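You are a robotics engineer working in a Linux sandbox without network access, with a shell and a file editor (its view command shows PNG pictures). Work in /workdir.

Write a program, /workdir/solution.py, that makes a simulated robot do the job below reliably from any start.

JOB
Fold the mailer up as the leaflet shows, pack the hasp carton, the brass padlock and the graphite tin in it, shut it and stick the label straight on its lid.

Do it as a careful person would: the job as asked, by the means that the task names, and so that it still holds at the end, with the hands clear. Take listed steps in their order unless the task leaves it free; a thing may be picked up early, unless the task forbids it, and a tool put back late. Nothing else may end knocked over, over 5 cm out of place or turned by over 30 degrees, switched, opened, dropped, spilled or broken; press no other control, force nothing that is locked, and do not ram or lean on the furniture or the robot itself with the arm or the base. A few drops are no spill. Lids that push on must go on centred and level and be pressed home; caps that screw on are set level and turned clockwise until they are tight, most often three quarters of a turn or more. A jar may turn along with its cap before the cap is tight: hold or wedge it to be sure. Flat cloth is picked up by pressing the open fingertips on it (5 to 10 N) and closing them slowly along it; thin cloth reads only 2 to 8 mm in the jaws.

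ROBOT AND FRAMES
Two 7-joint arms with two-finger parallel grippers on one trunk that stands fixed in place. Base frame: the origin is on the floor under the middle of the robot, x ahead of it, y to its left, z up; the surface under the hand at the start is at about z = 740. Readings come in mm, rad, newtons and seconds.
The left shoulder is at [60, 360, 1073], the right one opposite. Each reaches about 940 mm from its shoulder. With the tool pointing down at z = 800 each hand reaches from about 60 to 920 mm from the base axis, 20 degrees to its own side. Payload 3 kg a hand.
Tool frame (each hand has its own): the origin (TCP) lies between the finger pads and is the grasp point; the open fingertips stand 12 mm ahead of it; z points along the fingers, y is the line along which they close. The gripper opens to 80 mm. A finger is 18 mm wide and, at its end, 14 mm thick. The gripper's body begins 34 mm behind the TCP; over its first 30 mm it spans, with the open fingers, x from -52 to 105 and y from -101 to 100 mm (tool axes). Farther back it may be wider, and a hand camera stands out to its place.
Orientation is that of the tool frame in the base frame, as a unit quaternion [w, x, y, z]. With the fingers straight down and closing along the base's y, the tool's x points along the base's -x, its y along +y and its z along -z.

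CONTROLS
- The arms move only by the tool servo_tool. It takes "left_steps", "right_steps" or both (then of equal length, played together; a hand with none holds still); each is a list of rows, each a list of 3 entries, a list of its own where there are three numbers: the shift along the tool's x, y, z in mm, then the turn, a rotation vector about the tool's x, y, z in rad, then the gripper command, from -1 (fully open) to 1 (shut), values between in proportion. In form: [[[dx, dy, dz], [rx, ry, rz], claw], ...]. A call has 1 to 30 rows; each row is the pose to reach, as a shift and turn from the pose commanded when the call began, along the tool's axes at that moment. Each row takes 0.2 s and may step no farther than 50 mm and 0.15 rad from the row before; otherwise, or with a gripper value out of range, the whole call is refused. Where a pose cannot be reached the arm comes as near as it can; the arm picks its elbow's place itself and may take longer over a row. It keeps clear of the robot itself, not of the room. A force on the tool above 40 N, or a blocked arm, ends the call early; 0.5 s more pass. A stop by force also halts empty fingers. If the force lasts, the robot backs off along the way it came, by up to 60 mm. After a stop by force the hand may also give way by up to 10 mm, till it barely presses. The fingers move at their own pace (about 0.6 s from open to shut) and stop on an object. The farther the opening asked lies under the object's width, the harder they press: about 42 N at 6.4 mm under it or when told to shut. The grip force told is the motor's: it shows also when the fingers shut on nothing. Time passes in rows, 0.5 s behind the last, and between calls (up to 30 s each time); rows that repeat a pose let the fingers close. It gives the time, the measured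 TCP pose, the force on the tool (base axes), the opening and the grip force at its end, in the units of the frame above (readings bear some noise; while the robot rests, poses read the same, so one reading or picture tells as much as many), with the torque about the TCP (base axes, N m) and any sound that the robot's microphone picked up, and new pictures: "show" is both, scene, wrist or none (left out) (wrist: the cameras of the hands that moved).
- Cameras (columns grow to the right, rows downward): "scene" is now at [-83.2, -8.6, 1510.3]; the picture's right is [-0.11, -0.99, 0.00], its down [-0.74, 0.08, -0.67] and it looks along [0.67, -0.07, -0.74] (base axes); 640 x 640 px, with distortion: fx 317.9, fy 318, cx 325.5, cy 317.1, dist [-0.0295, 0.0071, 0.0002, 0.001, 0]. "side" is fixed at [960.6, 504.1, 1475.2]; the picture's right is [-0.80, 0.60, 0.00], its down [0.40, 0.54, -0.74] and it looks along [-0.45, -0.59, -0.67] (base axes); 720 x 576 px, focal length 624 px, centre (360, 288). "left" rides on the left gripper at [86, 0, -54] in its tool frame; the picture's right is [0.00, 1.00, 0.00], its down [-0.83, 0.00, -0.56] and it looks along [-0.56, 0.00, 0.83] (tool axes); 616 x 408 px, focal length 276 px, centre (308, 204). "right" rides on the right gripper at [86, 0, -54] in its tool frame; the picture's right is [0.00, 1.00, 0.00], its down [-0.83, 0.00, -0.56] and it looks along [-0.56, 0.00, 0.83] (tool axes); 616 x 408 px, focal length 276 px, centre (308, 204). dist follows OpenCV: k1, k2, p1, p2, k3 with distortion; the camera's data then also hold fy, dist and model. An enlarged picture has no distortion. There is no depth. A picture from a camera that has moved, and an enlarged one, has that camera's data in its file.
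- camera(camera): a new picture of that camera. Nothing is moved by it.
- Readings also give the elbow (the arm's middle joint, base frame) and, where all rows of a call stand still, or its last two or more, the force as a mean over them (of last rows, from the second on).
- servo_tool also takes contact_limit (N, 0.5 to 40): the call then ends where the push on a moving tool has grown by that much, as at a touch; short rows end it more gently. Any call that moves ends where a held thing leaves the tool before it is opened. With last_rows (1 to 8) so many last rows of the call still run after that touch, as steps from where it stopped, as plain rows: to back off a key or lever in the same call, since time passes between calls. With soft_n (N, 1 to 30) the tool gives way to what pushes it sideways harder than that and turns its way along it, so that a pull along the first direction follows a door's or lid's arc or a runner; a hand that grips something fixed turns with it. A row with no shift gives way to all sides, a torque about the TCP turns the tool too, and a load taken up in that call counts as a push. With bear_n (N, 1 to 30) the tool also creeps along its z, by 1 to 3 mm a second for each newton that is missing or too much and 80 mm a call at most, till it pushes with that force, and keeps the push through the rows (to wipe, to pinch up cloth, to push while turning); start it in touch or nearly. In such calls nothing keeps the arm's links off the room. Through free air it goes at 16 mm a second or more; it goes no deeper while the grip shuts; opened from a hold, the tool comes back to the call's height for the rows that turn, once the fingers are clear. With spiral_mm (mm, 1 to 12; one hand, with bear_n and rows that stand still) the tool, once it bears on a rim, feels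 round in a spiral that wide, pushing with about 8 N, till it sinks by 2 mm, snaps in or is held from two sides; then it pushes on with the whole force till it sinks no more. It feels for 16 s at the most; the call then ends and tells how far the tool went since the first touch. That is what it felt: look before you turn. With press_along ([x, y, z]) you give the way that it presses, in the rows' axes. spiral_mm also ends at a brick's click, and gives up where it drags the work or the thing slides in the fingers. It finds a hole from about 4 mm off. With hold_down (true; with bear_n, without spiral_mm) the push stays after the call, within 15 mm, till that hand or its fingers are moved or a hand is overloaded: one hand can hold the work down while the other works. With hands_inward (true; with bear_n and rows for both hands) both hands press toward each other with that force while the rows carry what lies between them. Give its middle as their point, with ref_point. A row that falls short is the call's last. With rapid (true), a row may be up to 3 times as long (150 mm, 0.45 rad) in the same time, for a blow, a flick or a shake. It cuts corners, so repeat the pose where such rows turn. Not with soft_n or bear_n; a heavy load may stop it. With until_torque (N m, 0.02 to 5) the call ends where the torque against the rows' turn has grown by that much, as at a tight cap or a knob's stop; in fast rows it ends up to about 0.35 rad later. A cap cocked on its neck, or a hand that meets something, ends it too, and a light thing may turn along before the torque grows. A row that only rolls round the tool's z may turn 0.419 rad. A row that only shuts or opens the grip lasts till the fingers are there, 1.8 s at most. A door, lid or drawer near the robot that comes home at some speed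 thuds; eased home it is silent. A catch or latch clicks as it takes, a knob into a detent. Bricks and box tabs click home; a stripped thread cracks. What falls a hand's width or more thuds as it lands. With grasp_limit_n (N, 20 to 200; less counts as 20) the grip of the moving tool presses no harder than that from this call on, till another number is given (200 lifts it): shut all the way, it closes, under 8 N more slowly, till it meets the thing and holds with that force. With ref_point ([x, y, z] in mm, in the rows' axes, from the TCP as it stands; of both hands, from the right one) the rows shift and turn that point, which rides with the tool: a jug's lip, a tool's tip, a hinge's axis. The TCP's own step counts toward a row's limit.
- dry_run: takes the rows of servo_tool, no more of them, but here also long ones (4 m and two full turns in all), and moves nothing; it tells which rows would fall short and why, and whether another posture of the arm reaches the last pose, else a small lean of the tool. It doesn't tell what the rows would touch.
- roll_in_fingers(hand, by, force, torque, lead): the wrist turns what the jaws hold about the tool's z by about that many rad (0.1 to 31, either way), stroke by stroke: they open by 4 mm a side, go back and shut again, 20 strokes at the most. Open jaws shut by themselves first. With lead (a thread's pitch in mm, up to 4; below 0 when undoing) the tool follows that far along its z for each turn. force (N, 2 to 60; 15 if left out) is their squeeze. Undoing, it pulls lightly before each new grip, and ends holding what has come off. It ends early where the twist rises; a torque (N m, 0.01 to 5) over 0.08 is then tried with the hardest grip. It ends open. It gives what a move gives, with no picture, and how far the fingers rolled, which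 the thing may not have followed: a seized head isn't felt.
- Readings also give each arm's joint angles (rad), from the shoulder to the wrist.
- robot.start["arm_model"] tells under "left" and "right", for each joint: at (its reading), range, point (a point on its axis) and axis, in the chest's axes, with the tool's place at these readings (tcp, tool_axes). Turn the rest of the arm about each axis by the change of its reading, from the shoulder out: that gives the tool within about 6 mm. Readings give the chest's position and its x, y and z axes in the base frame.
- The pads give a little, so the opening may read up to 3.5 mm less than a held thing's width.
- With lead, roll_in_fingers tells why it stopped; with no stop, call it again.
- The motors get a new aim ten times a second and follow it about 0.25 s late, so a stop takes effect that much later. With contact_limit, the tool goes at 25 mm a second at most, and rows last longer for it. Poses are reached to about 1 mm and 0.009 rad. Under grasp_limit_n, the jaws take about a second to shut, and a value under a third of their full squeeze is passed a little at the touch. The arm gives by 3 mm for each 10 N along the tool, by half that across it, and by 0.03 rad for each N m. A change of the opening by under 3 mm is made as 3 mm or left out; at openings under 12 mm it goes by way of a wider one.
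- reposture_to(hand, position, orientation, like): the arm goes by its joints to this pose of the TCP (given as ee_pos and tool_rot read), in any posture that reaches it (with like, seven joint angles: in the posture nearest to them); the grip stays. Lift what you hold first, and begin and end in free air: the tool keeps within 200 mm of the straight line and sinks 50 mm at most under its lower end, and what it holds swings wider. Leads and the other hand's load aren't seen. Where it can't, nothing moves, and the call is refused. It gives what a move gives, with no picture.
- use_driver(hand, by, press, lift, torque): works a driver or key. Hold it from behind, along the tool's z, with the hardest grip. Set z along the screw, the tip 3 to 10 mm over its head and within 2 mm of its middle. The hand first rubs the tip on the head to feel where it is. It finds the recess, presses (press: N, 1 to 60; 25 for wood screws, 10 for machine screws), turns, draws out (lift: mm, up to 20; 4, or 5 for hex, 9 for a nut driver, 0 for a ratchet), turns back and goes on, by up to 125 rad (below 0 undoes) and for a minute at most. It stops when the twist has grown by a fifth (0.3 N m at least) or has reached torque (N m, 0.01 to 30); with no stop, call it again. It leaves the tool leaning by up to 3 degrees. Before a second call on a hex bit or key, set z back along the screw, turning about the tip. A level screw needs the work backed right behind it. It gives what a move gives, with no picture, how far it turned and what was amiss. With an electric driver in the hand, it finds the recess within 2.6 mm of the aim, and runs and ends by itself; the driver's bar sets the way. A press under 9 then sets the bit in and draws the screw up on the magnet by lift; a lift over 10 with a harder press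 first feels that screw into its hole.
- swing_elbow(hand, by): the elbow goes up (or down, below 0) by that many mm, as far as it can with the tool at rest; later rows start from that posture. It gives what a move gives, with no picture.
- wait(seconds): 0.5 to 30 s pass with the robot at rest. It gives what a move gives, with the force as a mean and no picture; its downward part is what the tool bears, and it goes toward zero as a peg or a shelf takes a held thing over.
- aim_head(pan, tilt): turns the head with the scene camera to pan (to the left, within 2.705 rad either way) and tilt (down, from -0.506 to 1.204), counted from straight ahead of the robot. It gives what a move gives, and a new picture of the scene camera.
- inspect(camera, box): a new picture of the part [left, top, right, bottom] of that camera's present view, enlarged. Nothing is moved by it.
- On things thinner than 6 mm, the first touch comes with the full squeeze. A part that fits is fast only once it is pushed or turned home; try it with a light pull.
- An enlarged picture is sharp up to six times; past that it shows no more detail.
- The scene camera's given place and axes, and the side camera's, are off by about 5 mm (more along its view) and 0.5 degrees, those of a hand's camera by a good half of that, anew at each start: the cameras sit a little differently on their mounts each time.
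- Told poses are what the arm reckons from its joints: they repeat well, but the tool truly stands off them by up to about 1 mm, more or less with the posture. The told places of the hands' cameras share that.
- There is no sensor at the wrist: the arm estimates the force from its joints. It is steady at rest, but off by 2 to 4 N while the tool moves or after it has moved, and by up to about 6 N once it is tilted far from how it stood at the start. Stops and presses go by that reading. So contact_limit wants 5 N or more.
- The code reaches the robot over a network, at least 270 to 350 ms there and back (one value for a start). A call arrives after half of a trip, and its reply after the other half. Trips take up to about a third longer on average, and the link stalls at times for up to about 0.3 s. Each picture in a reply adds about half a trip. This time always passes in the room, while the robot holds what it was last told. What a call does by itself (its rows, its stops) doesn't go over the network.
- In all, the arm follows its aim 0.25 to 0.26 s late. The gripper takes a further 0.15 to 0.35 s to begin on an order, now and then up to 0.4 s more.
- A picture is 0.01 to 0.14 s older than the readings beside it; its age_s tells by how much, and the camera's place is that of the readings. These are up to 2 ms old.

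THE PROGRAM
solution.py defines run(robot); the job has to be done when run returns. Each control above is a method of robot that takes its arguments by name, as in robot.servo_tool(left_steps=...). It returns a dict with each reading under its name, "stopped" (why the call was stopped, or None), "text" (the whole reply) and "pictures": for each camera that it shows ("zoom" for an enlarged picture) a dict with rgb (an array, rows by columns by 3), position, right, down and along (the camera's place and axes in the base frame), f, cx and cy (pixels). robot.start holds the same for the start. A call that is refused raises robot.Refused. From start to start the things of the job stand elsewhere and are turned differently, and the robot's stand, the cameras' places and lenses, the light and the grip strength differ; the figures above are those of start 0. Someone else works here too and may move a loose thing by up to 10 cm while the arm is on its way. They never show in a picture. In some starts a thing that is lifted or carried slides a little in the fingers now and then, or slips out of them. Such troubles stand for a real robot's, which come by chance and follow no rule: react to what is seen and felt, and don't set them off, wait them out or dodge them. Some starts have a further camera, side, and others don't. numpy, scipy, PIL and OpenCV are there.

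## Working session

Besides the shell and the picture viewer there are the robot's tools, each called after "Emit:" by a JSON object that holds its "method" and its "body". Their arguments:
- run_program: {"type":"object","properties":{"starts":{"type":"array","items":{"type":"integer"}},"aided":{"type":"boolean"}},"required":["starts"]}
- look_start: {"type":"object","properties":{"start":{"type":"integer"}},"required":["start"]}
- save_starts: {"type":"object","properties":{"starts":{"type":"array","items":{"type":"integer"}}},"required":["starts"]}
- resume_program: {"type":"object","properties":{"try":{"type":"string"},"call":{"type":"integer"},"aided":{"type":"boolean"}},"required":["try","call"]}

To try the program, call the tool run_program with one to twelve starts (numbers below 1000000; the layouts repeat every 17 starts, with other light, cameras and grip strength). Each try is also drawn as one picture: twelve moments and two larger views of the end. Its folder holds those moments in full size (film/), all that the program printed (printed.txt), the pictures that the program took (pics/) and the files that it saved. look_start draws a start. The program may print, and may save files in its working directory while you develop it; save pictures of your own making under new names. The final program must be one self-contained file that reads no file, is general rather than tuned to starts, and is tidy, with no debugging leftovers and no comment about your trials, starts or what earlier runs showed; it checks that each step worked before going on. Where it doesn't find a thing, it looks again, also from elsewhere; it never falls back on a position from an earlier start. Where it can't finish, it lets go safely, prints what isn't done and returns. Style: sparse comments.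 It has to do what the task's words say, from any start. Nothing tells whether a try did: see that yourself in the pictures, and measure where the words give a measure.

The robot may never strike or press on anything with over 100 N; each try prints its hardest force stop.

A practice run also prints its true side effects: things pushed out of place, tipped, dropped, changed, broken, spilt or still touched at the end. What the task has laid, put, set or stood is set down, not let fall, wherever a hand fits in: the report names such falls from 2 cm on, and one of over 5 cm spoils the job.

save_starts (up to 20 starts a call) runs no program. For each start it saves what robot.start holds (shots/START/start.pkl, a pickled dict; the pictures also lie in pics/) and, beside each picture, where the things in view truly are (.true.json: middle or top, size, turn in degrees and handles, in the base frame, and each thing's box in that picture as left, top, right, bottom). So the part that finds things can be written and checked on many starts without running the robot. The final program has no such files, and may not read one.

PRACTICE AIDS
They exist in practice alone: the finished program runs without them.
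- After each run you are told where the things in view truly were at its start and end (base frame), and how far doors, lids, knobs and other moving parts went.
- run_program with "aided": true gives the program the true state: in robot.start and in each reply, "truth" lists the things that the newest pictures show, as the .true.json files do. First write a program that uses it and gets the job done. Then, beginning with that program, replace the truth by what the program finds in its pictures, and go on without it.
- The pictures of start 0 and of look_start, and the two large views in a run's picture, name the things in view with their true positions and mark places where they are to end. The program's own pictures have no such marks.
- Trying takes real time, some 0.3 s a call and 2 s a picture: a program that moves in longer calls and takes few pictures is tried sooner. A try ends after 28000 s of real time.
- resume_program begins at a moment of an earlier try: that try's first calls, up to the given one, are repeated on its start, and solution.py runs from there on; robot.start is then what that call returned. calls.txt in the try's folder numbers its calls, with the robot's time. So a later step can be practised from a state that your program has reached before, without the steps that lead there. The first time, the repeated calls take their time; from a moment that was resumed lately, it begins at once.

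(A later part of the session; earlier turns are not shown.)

```bash
cd /workdir; sed -n 1040,1562p solution.py
```

```text
        if not self.locked(RIGHT):
            way.append(self.holding(0, 80))
            self.shape['front'] = 80
        self.holder = None
        if way:
            with suppress(Trouble):
                self.arms.move({s: way}, contact_limit=12)
        self.release(s, v)
        self.withdraw(s)

    def release(self, s, v):
        """Card can cling to a pad. The fingers rub down the front wall till the mailer no longer follows them."""
        pose = self.arms.aim[s].opened(22)
        deeper = pose.shifted(10 * pose.R[:, 2])
        way = [pose, pose, deeper, deeper, pose, pose.opened(30)]
        for again in (False, True, True, True):
            with suppress(Trouble):
                self.arms.move({s: [pose, *[pose.opened(0)] * 3] * again + way}, step=4)
                before = self.fit(self.box).frame
                self.arms.move({s: [way[-1].shifted(-16 * np.sign(v) * before.axes[:, 1])]}, step=4)
                after = self.fit(before)
                if sound(after) and after.frame.distance(before) < 6:
                    break
        self.arms.set_gap(s, 50)

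    def slide(self, aside):
        """Slides the open mailer to the working place, or beside it, unless it is there."""
        if self.box.distance(self.place.moved(aside * Y)) > 30 and self.lift() > 85:
            self.hold(RIGHT, aside=aside)
            self.let_go()
            self.look()

    def locked(self, s):
        return self.shape['outer', s] > 80 and self.shape['inner', s] > 75

    # ------------------------------------------------------------ folding

    def push_to_edge(self):
        """Squares the flat mailer to the table's edge, with its front wall standing out over it."""
        for _ in range(4):
            F = self.box
            if abs(F.origin[0] - self.edge - SETBACK) < 6 and abs(F.yaw) < 4:
                return
            goal = self.room.place(F, [self.edge + SETBACK], F.origin[1], 30)
            ends = {s: np.sign(F.local(F.point(100 * s * Y) * 2 - goal.point(100 * s * Y))[0] + 3) for s in SIDES}
            F = self.approach({s: lambda F, s=s: [behind_side(F, s, 78 * ends[s], z) for z in (110, 0)]
                               for s in SIDES})
            # The fingertips feel slowly for the table, and then skim just above it.
            heights = (40, 20, 10, 5, 3, 2.4, *np.arange(2, -1.7, -0.6), -1.6)
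            self.arms.move({s: [behind_side(F, s, 78 * ends[s], z) for z in heights] for s in SIDES})
            skim = {s: self.arms.pose(s).p[2] - self.arms.aim[s].p[2] - 0.2 for s in SIDES}
            self.arms.move({s: [behind_side(F, s, 78 * ends[s], skim[s])]
                            + [behind_side(F.towards(goal, k), s, 66.8 * ends[s], skim[s]) for k in np.arange(9) / 8]
                            for s in SIDES}, step=12)
            self.arms.move({s: [behind_side(goal, s, 70 * ends[s], z) for z in (skim[s], 110)] for s in SIDES})
            self.box = goal
            self.look()
        raise Trouble("the mailer does not come square to the table's edge")

    def fold_front(self):
        self.push_to_edge()
        self.clear_hands()
        move = self.arms.move

        def under(F):
            return [under_front(F, u, z) for u, z in ((-115, 110), (-130, 30), (-124, -2), (-106, -20))]

        F = self.approach({RIGHT: lambda F: [on_bottom(F, 110), on_bottom(F, 0)],
                           LEFT: lambda F: under(F) + [against_front(F, 90), against_front(F, 143)]})
        if abs(F.origin[0] - self.edge - SETBACK) > 9 or abs(F.yaw) > 6:
            raise Trouble("the mailer has left the table's edge")
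        move({RIGHT: [on_bottom(F, 8)]})
        unloaded = self.arms.force(RIGHT)
        move({RIGHT: [on_bottom(F, z) for z in (5, 4, 3, 2.3, 1.6, 1)]})
        missing = 16 - (self.arms.force(RIGHT) - unloaded)[2]
        move({RIGHT: [on_bottom(F, 1 - np.clip(missing / 4.2, -2, 4))]})
        self.expect(['front'], 80, 40, 0)
        move({LEFT: under(F)[1:]})
        move({LEFT: [under_front(F, u, z) for u, z in ((-105, -13), (-105, -5), (-104, 5), (-101, 16), (-96, 26))]
              + [against_front(F, a) for a in (*range(45, 136, 10), 143)]}, step=8)
        self.arms.wait(6)
        move({LEFT: [against_front(F, a) for a in (125, 110, 95, 80, 65, 55)]
              + [under_front(F, -100, 80), under_front(F, -80, 140, 60)]})
        self.park(LEFT)
        move({RIGHT: [on_bottom(F, 15), on_bottom(F, 150)]})
        self.park(RIGHT)
        self.look()
        if self.shape['front'] < 60:
            raise Trouble('the front wall does not stand')
        self.place = self.room.place(self.box, np.arange(self.edge + SETBACK, 560, 10), -70, 160)

    def fold_back(self):
        """The left hand takes the lid by its wing and drives the back wall over with it."""
        self.hold(RIGHT, -60, -10, 80)
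        F, back = self.box, max(0, self.shape['back'])
        first = [np.interp(back, BACK_FOLD[:, 1], column) for column in BACK_FOLD.T]
        first[2] = back + self.shape['lid']
        keys = [first] + [k for k in BACK_FOLD if k[1] > back + 5]

        def both(keys):
            return {LEFT: [on_wing(F.rolled(k[0]), k[1], k[2], 0, du=k[3]) for k in keys],
                    RIGHT: [self.holding(k[0], k[4]) for k in keys]}

        self.ready(LEFT, [on_wing(F.rolled(first[0]), *first[1:3], 80, 90)] + both(keys[::3])[LEFT])
        G = self.tip(first[0])
        self.arms.move({LEFT: [on_wing(G, *first[1:3], 80, out) for out in (90, 0)]})
        self.arms.set_gap(LEFT, 0)
        self.check_pinch(LEFT, 'lid wing')
        self.holder = self.holder._replace(roll=0)
        self.expect(['back', 'lid'], (74, -19), (40, -12), (5, 0))
        self.arms.move(both(between(keys, 3)), step=49)
        self.arms.wait(6)
        self.arms.move(both(between([keys[-1], (0, 78, 60, 0, 80)], 10)), step=49)
        self.arms.set_gap(LEFT, 60)
        self.clear_hands()
        self.look()
        if self.shape['back'] < 62:
            raise Trouble('the back wall does not stand')

    def fold_ears(self, s):
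        self.hold(-s)
        sweep, retreat = range(0, 151, 15), (135, 120, 105, 90)
        back, front = ('back ear', s), ('front ear', s)

        def behind(G):
            return [at_back_ear(G, s, 0, 26, up, radius) for up, radius in ((70, 130), (10, 75), (0, 42))]

        G = self.box.rolled(26 * s)
        self.ready(s, behind(G)[:1] + [ear(G, s, a) for ear in (at_back_ear, at_front_ear) for a in (0, 75, 150)])
        G = self.tip(26 * s)
        if self.shape[back] < 76:
            self.expect([back], 85, 45, 0)
            self.arms.move({s: behind(G) + [at_back_ear(G, s, a) for a in sweep]})
            self.arms.wait(4)
            self.arms.move({s: [at_back_ear(G, s, a) for a in retreat]
                            + [at_back_ear(G, s, 80, 16), at_back_ear(G, s, 80, 20, 35)]})
        self.arms.move({s: [at_front_ear(G, s, 0, 22, 50)]})
        G = self.look_in_hand(G)
        self.expect([front], 85, 45, 0)
        self.arms.move({s: [at_front_ear(G, s, 0, 22)] + [at_front_ear(G, s, a) for a in sweep]})
        self.arms.wait(4)
        self.arms.move({s: [at_front_ear(G, s, a) for a in retreat]
                        + [at_front_ear(G, s, 80, 16), at_front_ear(G, s, 80, 20, 70)]})
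        self.park(s)
        self.look_in_hand(G)
        if min(self.shape[back], self.shape[front]) < 70:
            raise Trouble(f'the {NAME[s]} ears are not folded in')

    def crease_side(self, s):
        """Bends a side wall up, so that a finger can get under it afterwards."""
        self.hold(-s)
        F, keys = self.box, between(SIDE_FOLD, 3)

        def under(G):
            return [under_side(G, s, *k) for k in ((40, 190, 40), (15, 170, 55), (-12, 150, 60), (-9, 116, 60))]

        self.ready(s, under(F.rolled(26 * s))[::3] + [under_side(F, s, *SIDE_RISE[-1])])
        self.arms.move({s: under(self.tip(26 * s))})
        self.holder = self.holder._replace(roll=0)
        self.expect([('outer', s)], 46, 22, 0)
        self.arms.move({s: [under_side(F.rolled(k[0] * s), s, *k[1:]) for k in keys],
                        -s: [self.holding(k[0] * s) for k in keys]}, step=49)
        self.arms.wait(2)
        self.arms.move({s: [under_side(F, s, *k) for k in SIDE_RISE[::-1]]})
        self.withdraw(s)
        self.look()
        if self.shape['outer', s] < 36:
            raise Trouble(f'the {NAME[s]} wall is not creased')

    def clamp_ears(self):
        """The left hand presses the left ears down, which draws the front and back walls upright."""
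        self.let_go()
        F = self.approach({LEFT: lambda F: [over_ears(F, 110, 80, 0, 40), over_ears(F, 53, 50)]})
        self.arms.move({LEFT: [over_ears(F, 80, 80, 0, 20), over_ears(F, 68, 80)]})
        keys = ((59, 80, 3), (57.5, 72, 2), (56, 63, 1), (54.5, 54, 0), (53, 50, 0))
        self.arms.move({LEFT: [over_ears(F, *k) for k in keys for _ in range(3)]}, step=4)
        self.expect(['front', 'back'], (88, 88), (80, 73))

    def lock_side(self, s):
        """Rolls a side wall over the ears and squeezes its tabs into their slots."""
        if s == RIGHT:
            self.clamp_ears()
        else:
            self.hold(RIGHT)
        move = self.arms.move

        def rise(F):
            if self.shape['top', s] > 25:
                return [astride_side(F, s, *k) for k in ((175, 100, 80, 35), (150, 62, 80, 35), (135, 45, 80, 35))]
            return ([under_side(F, s, 50, 190, 12)] + [under_side(F, s, *k) for k in SIDE_RISE]
                    + [under_side(F, s, 105, 97, 35, 35)])

        F = self.approach({s: lambda F: rise(F)[::3] + [astride_side(F, s, 98, 26, 18, -12)]})
        walls = (88, 88) if s == LEFT else (80, 73)
        self.expect(['front', 'back', ('front ear', s), ('back ear', s), ('outer', s), ('top', s), ('inner', s)],
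                    (90,) * 7, (*walls, 85, 85, 52, 50, 55), (*walls, 85, 85, 46, 6, 2))
        move({s: rise(F)}, step=15)
        roof = between([(105, 49.5, 50, 35), (96, 47, 50, 35), (95.5, 42, 50, 20), (95.5, 34, 42, 8)], 4)
        move({s: [astride_side(F, s, *k) for k in [(105, 49.5, 50, 35)] + roof]}, step=6)
        clicks = self.arms.clicks
        for _ in range(6):
            for k in SQUEEZE:
                move({s: [astride_side(F, s, *k)] * 3}, step=5, swivel=3.5)
            if self.arms.width(s) < 16.5:
                # Pinched, the tabs stand over their slots and the fingers drag them in; the palm seats them.
                move({s: [astride_side(F, s, 94.3, 18, 8, 0)]}, step=2, contact_limit=20)
                move({s: [astride_side(F, s, 97.5, 24, 17, 0)] * 3}, step=5)
                move({s: [astride_side(F, s, 97.5, 6, 17, 0)]}, step=3, contact_limit=20)
                move({s: [astride_side(F, s, 97.5, 26, 17, 0)]}, step=8)
            if self.arms.clicks > clicks:
                del self.outcomes[1:]
                break
        if s == RIGHT:
            # Ears that the clamp has opened would block the left wall, so the fingertips push them back.
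            keys = ((70, 0), (70, 28), (48, 28), (48, -2), (48, 28), (100, 50))
            move({LEFT: [over_ears(F, z, 50, 0, out, 76) for z, out in keys]}, step=10)
        move({s: [astride_side(F, s, 105, z, 32, 0) for z in (26, 26, 26, 110)]})
        self.park(s)
        if s == RIGHT:
            self.park(LEFT)
        self.look()
        if not self.locked(s):
            raise Trouble(f'the {NAME[s]} wall is not locked')

    def lift(self):
        """How far the lid stands above shut."""
        return 180 - self.shape['back'] - self.shape['lid']

    def crease_flap(self):
        self.hold(RIGHT)
        start, peak, rest = (self.lift(), self.shape['flap']), (150, 100), (122, 52)
        F = self.approach({LEFT: lambda F: [on_flap(F, LEFT, *start, 50, 80), on_flap(F, LEFT, *start, 0),
                                            on_flap(F, LEFT, *peak, 0)]})
        start = self.lift(), self.shape['flap']
        self.arms.move({LEFT: [on_flap(F, LEFT, *start, 50, back) for back in (20, 0)]})
        self.arms.set_gap(LEFT, 0)
        self.check_pinch(LEFT, 'tuck flap')
        self.expect(['lid', 'flap'], (-27, 50), (-22, 25), (-19, 0))
        self.arms.move({LEFT: [on_flap(F, LEFT, *k, 0) for k in between([start, peak], 12)]})
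        self.arms.wait(1)
        self.arms.move({LEFT: [on_flap(F, LEFT, *k, 0) for k in between([peak, rest], 6)]})
        self.arms.set_gap(LEFT, 40)
        self.clear_hands()
        self.look()
        if self.shape['flap'] < 35:
            raise Trouble('the tuck flap is not creased')

    # ------------------------------------------------------------ packing

    def holds(self, name):
        """Looks from above whether one of the goods lies in the mailer."""
        self.arms.move({LEFT: [self.box.pose([0, 0, 150], tool(180), 50)]})
        plan = self.eyes.around('left', self.box, 10, 110).plan(self.box, 15, 85, 1)
        self.park(LEFT)
        return colours_of_goods(plan, 1)[name][35:145].sum() > 300

    def carry(self, name, way):
        if not (self.arms.move({LEFT: way}, step=22, carrying=True) and self.arms.width(LEFT) > 10):
            raise Trouble(f'the {GOODS[name].title} slipped from the fingers')

    def beside(self, v, z):
        """The left hand's lane into the mailer, in front of the lid's wing."""
        return self.box.pose([-10, v, z], tool(178), 0)

    def set_in(self, name, u, short):
        """Brings the held thing into the mailer, with the middle of its body at u."""
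        good = GOODS[name]
        self.carry(name, [self.beside(255, 48 + short)])
        if name == 'carton':
            held = self.box.moved([-10, 255, 46], -2)
            u -= np.clip(carton_offset(self.eyes.around('left', held, 16, 60), held), -30, 30)
        if not self.seen():
            raise Trouble('the mailer is not to be seen as expected')

        def put(up):
            return self.box.pose([u, good.v, good.z + short + up], turn(good.roll * X) @ tool(180), 0, (0, 0, 6))

        self.carry(name, [self.beside(155, 84), put(70), put(60)])
        self.arms.move({LEFT: [put(0)]}, step=6, carrying=True, contact_limit=8)
        if self.arms.pose(LEFT).p[2] - put(0).p[2] > 22:
            raise Trouble(f'the {good.title} met something on its way down')
        self.arms.set_gap(LEFT, good.width + 5)
        self.arms.move({LEFT: [put(up).opened(good.width + 5) for up in (30, 100)]})

    def pack(self, name):
        good, move = GOODS[name], self.arms.move

        def find(camera, near, half):
            view = self.eyes.around(camera, near, 10, half)
            return view and find_grip(view, name, good.width, near, half)

        def grip(spot, z, gap=good.width + 20):
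            return spot.pose((z + spot.short) * Z, tool((spot.yaw - 45) % 180 + 45 - spot.yaw), gap, (0, 0, 6))

        self.let_go()
        if name in self.lifted and self.holds(name):
            return
        spot = self.search(LEFT, good.title, find, ((50, 330), (0, 90), (200, 420), (-100, 450)))
        u, v, _ = self.look().local(spot.origin)
        if abs(u) < 50 and abs(v) < 82:
            return
        if -180 < u < 260 and v < 230:
            self.slide(max(-135, self.place.local(spot.origin)[1] - 245))
        self.ready(LEFT, [grip(spot, 100), grip(spot, 8), self.beside(-47, 15)])
        spot = self.look_closely(LEFT, good.title, find, spot, lambda spot: grip(spot, 100))
        move({LEFT: [grip(spot, 100), grip(spot, 60)]})
        if not move({LEFT: [grip(spot, 8)]}, step=8, contact_limit=8):
            raise Trouble(f'the hand met something beside the {good.title}')
        self.arms.set_gap(LEFT, 0, grasp_limit_n=good.force)
        self.check_pinch(LEFT, good.title, good.width - 4, good.width + 3)
        self.lifted.add(name)
        shackle_ahead = name == 'padlock' and grip(spot, 0).R[:, 0] @ spot.axes[:, 0] < 0
        try:
            self.carry(name, [grip(spot, z, 0) for z in (25, 45)])
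            self.set_in(name, good.u - 14 * shackle_ahead, spot.short)
        except Trouble:
            if self.arms.aim[LEFT].gap == 0 and self.arms.width(LEFT) > 10:
                here = self.arms.aim[LEFT]
                self.carry(name, [here.shifted((TABLE + 100 - here.p[2]) * Z), self.beside(255, 88), grip(spot, 45, 0)])
                move({LEFT: [grip(spot, 8, 0)]}, step=6, carrying=True, contact_limit=8)
                self.arms.set_gap(LEFT, good.width + 20)
            raise
        if not self.holds(name):
            raise Trouble(f'the {good.title} is not in the mailer')

    # ------------------------------------------------------------ shutting

    def fold_wing(self, s):
        """One hand steadies the lid by its flap while the other sweeps a wing in."""
        def sweep(F, angles, off=0):
            return [behind_wing(F, s, self.lift(), a, off) for a in angles]

        def steady(F, gap, back=0):
            return on_flap(F, -s, self.lift(), self.shape['flap'], gap, back)

        self.slide(overreach(self.place))
        F = self.approach({s: lambda F: [sweep(F, [0], 25)[0].shifted(F.axes @ [0, 70 * s, 40])] + sweep(F, (0, 150)),
                           -s: lambda F: [steady(F, 50, 80), steady(F, 0)]})
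        self.arms.move({-s: [steady(F, 50, 20), steady(F, 50)], s: sweep(F, [0], 12)})
        self.arms.set_gap(-s, 0, grasp_limit_n=200)
        self.check_pinch(-s, 'tuck flap')
        self.expect([('wing', s)], 88, 45, 0)
        self.arms.move({s: sweep(F, (*range(0, 121, 15), 130, 140, 152))})
        self.arms.wait(3)
        clear = sweep(F, [90], 12)[0]
        self.arms.move({s: sweep(F, (135, 120, 105, 90)) + [clear, clear.shifted(F.axes @ [0, 80 * s, 60])]})
        self.arms.set_gap(-s, 40)
        self.arms.move({-s: [steady(F, 40, 70)]})
        for side in SIDES:
            self.park(side)
        self.look()
        if self.shape['wing', s] < 72:
            raise Trouble(f'the {NAME[s]} wing is not folded')

    def shut(self):
        """The left hand bends the flap in behind the front wall while the right one backs the mailer."""
        move = self.arms.move

        def push(F, lifts, off=0):
            return [over_corner(F, lift, self.shape['flap'] + 5, 8, off) for lift in lifts]

        def backing(F):
            return [behind_box(F, *k) for k in ((-10, 190, -270), (30, 80, -160), (20, 10, -60), (10,), (3,), ())]

        self.slide(overreach(self.place))
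        start = max(self.lift(), 58)
        F = self.approach({LEFT: lambda F: [push(F, [start], 12)[0].shifted(40 * Z), over_corner(F, 34, 108)],
                           RIGHT: backing})
        self.expect(['lid', 'flap'], (90, 90), (72, 100), (52, 62), (35, 60), (10, 50), (-27, 50))
        move({LEFT: push(F, [start], 12)})
        move({LEFT: push(F, np.linspace(start, 55, 8)) + [over_corner(F, 45, 58)]}, step=12)
        move({LEFT: [over_corner(F, 41, 68)]}, step=5)
        move({RIGHT: backing(F)[1:]})
        for k in ((38, 82), (37, 98), (35, 116), (28, 116), (21, 109)):
            move({LEFT: [over_corner(F, *k)]}, step=5)
        move({LEFT: [on_lid(F, 16, -20), on_lid(F, 11, -12)]}, step=4, contact_limit=20)
        move({RIGHT: backing(F)[3::-1]})
        move({LEFT: [on_lid(F, 5, -3), on_lid(F, -2, 1)]}, step=3, contact_limit=15)
        self.arms.wait(5)
        move({LEFT: [on_lid(F, 8, 0), F.pose([-40, 0, 200], tool(90), 40)]})
        for s in SIDES:
            self.park(s)
        self.look()
        if self.lift() > 5:
            raise Trouble('the lid does not stay shut')

    # ------------------------------------------------------------ labelling

    def label_near(self, camera, near, half):
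        view = self.eyes.around(camera, near, LABEL_HEIGHT, half)
        return view and find_label(view, near, half)

    def take_label(self):
        """Pinches the label's near right corner and peels it off the feeder."""
        move = self.arms.move

        def above(G):
            return G.pose([0, 0, 200], tool(180), 32)

        G = self.search(RIGHT, 'label', self.label_near, ((60, -340), (160, -240), (0, -450)))
        self.ready(RIGHT, [above(G), at_label(G, -22, 80, 32), at_label(self.box, -42, 73, 0)])
        G = self.look_closely(RIGHT, 'label', self.label_near, G, above)
        move({RIGHT: [at_label(G, -45, 150, 32), at_label(G, -45, 130, 32)]})
        if not move({RIGHT: [at_label(G, y, 80, 32) for y in (-45, -22)]}, step=6, contact_limit=8):
            raise Trouble('the hand met something at the label')
        move({RIGHT: [at_label(G, -22, z, gap) for z, gap in ((80, 22), (81, 14), (82, 7), (82, 0)) for _ in (0, 1)]},
             grasp_limit_n=30)
        peel = ((-22, 86), (-21, 92), (-19, 100), (-16, 108), (-13, 116), (-13, 130))
        if not move({RIGHT: [at_label(G, *k, 0) for k in peel]}, step=3, contact_limit=8):
            raise Trouble('the label does not come off the feeder')
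        move({RIGHT: [at_label(G, -22, 160, 0)]})
        return G

    def lay_label(self, L):
        """Lays the held label loosely on the lid at L, and corrects for how it sits in the fingers."""
        move, H = self.arms.move, L
        self.ready(LEFT, [above_label(L), on_label(L, 0, 60)])
        move({RIGHT: [at_label(H, -26, 160, 0)]}, step=25)
        move({LEFT: [above_label(L)]})
        for left in (2, 1, 0):
            move({RIGHT: [at_label(H, -13, 110, 0)]}, step=12)
            move({RIGHT: [at_label(H, y, z, 0) for y, z in ((-13, 98), (-18, 88), (-21, 80), (-22, 73))]}, step=3)
            laid = self.laid_label(L)
            if not laid or not left or laid.angle(L) < 3.2 and norm(laid.origin - L.origin) < 7:
                return H, laid
            move({RIGHT: [at_label(H, y, z, 0) for y, z in ((-18, 88), (-13, 110))]}, step=4)
            H = H.carried(laid, L)

    def laid_label(self, L):
        view = self.eyes.around('left', L, LID_HEIGHT, 75)
        return view and find_laid_label(view, L)

    def label_on_lid(self):
        self.clear_hands()
        L = self.look().moved(LABEL_PLACE)
        self.ready(LEFT, [above_label(L), on_label(L, 0, 60)])
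        self.arms.move({LEFT: [above_label(L)]})
        return self.laid_label(L)

    def tack_label(self):
        """The right hand brings the label, and lets go once the left one has pressed its free end down."""
        move = self.arms.move
        self.clear_hands()
        self.look()
        feeder = self.take_label()
        self.lifted.add('label')
        H, L = self.lay_label(self.look().moved(LABEL_PLACE))
        if not L and self.label_near('scene', feeder, 160):
            raise Trouble('the label stayed on the feeder')
        L = L or H
        move({LEFT: [on_label(L, 0, 150, 120)]})
        for x in (14, -14, 0):
            move({LEFT: [on_label(L, x, 80), on_label(L, x, 66)]})
            move({LEFT: [on_label(L, x, 52)]}, step=3, contact_limit=6)
            if x:
                move({LEFT: [on_label(L, x, 72)]})
        move({RIGHT: [at_label(H, -19, 77, 10)] * 3})
        move({RIGHT: [at_label(H, -42, 77, 10), at_label(H, -55, 80, 10)]}, step=3)
        move({RIGHT: [at_label(H, -200, 190, 10)]})
        self.park(RIGHT)
        move({LEFT: [on_label(L, 0, 90)]})
        return L

    def stick_label(self):
        L = 'label' in self.lifted and self.label_on_lid() or self.tack_label()
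        self.arms.move({LEFT: [L.pose([0, 0, 110], tool(180), 0)]})
        for gap in (0, 26, 49):
            for x in (0, 16, -16):
                self.arms.move({LEFT: [L.pose([x, 0, z], tool(180), gap)
                                       for z in (72, 72, 66, 62, 59, 56.5, 56.5, 56.5, 72)]})
        stuck = self.label_on_lid()
        self.clear_hands()
        if not stuck or stuck.angle(self.box) > 5:
            raise Trouble('the label is not seen to lie straight on the lid')


def sound(fit):
    return fit.share > 0.7 and fit.length > 250


def steps_of(job):
    return [('find the flat mailer', job.survey),
            ('fold the front wall', job.fold_front),
            ('fold the back wall', job.fold_back),
            ('fold the left ears', lambda: job.fold_ears(LEFT)),
            ('fold the right ears', lambda: job.fold_ears(RIGHT)),
            ('crease the right wall', lambda: job.crease_side(RIGHT)),
            ('lock the right wall', lambda: job.lock_side(RIGHT)),
            ('crease the left wall', lambda: job.crease_side(LEFT)),
            ('lock the left wall', lambda: job.lock_side(LEFT)),
            ('crease the tuck flap', job.crease_flap),
            *((f'pack the {good.title}', lambda name=name: job.pack(name)) for name, good in GOODS.items()),
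            ('fold the left wing', lambda: job.fold_wing(LEFT)),
            ('fold the right wing', lambda: job.fold_wing(RIGHT)),
            ('shut the lid', job.shut),
            ('stick the label', job.stick_label)]


def attempt(job, step):
    """Tries a step up to five times; after a failure the hands let go and the mailer is looked for again."""
    for left in range(4, -1, -1):
        try:
            step()
            return True
        except (Trouble, ValueError, cv2.error) as trouble:
            print(trouble)
        try:
            job.clear_hands()
            if left and job.room:
                job.look()
        except (Trouble, ValueError, cv2.error) as trouble:
            print(trouble)
    return False


def run(robot):
    job = Job(robot)
    steps = steps_of(job)
    for i, (_, step) in enumerate(steps):
        if not attempt(job, step):
            print('Not done:', '; '.join(title for title, _ in steps[i:]))
            return
    print('The mailer is folded, packed, shut and labelled.')
```

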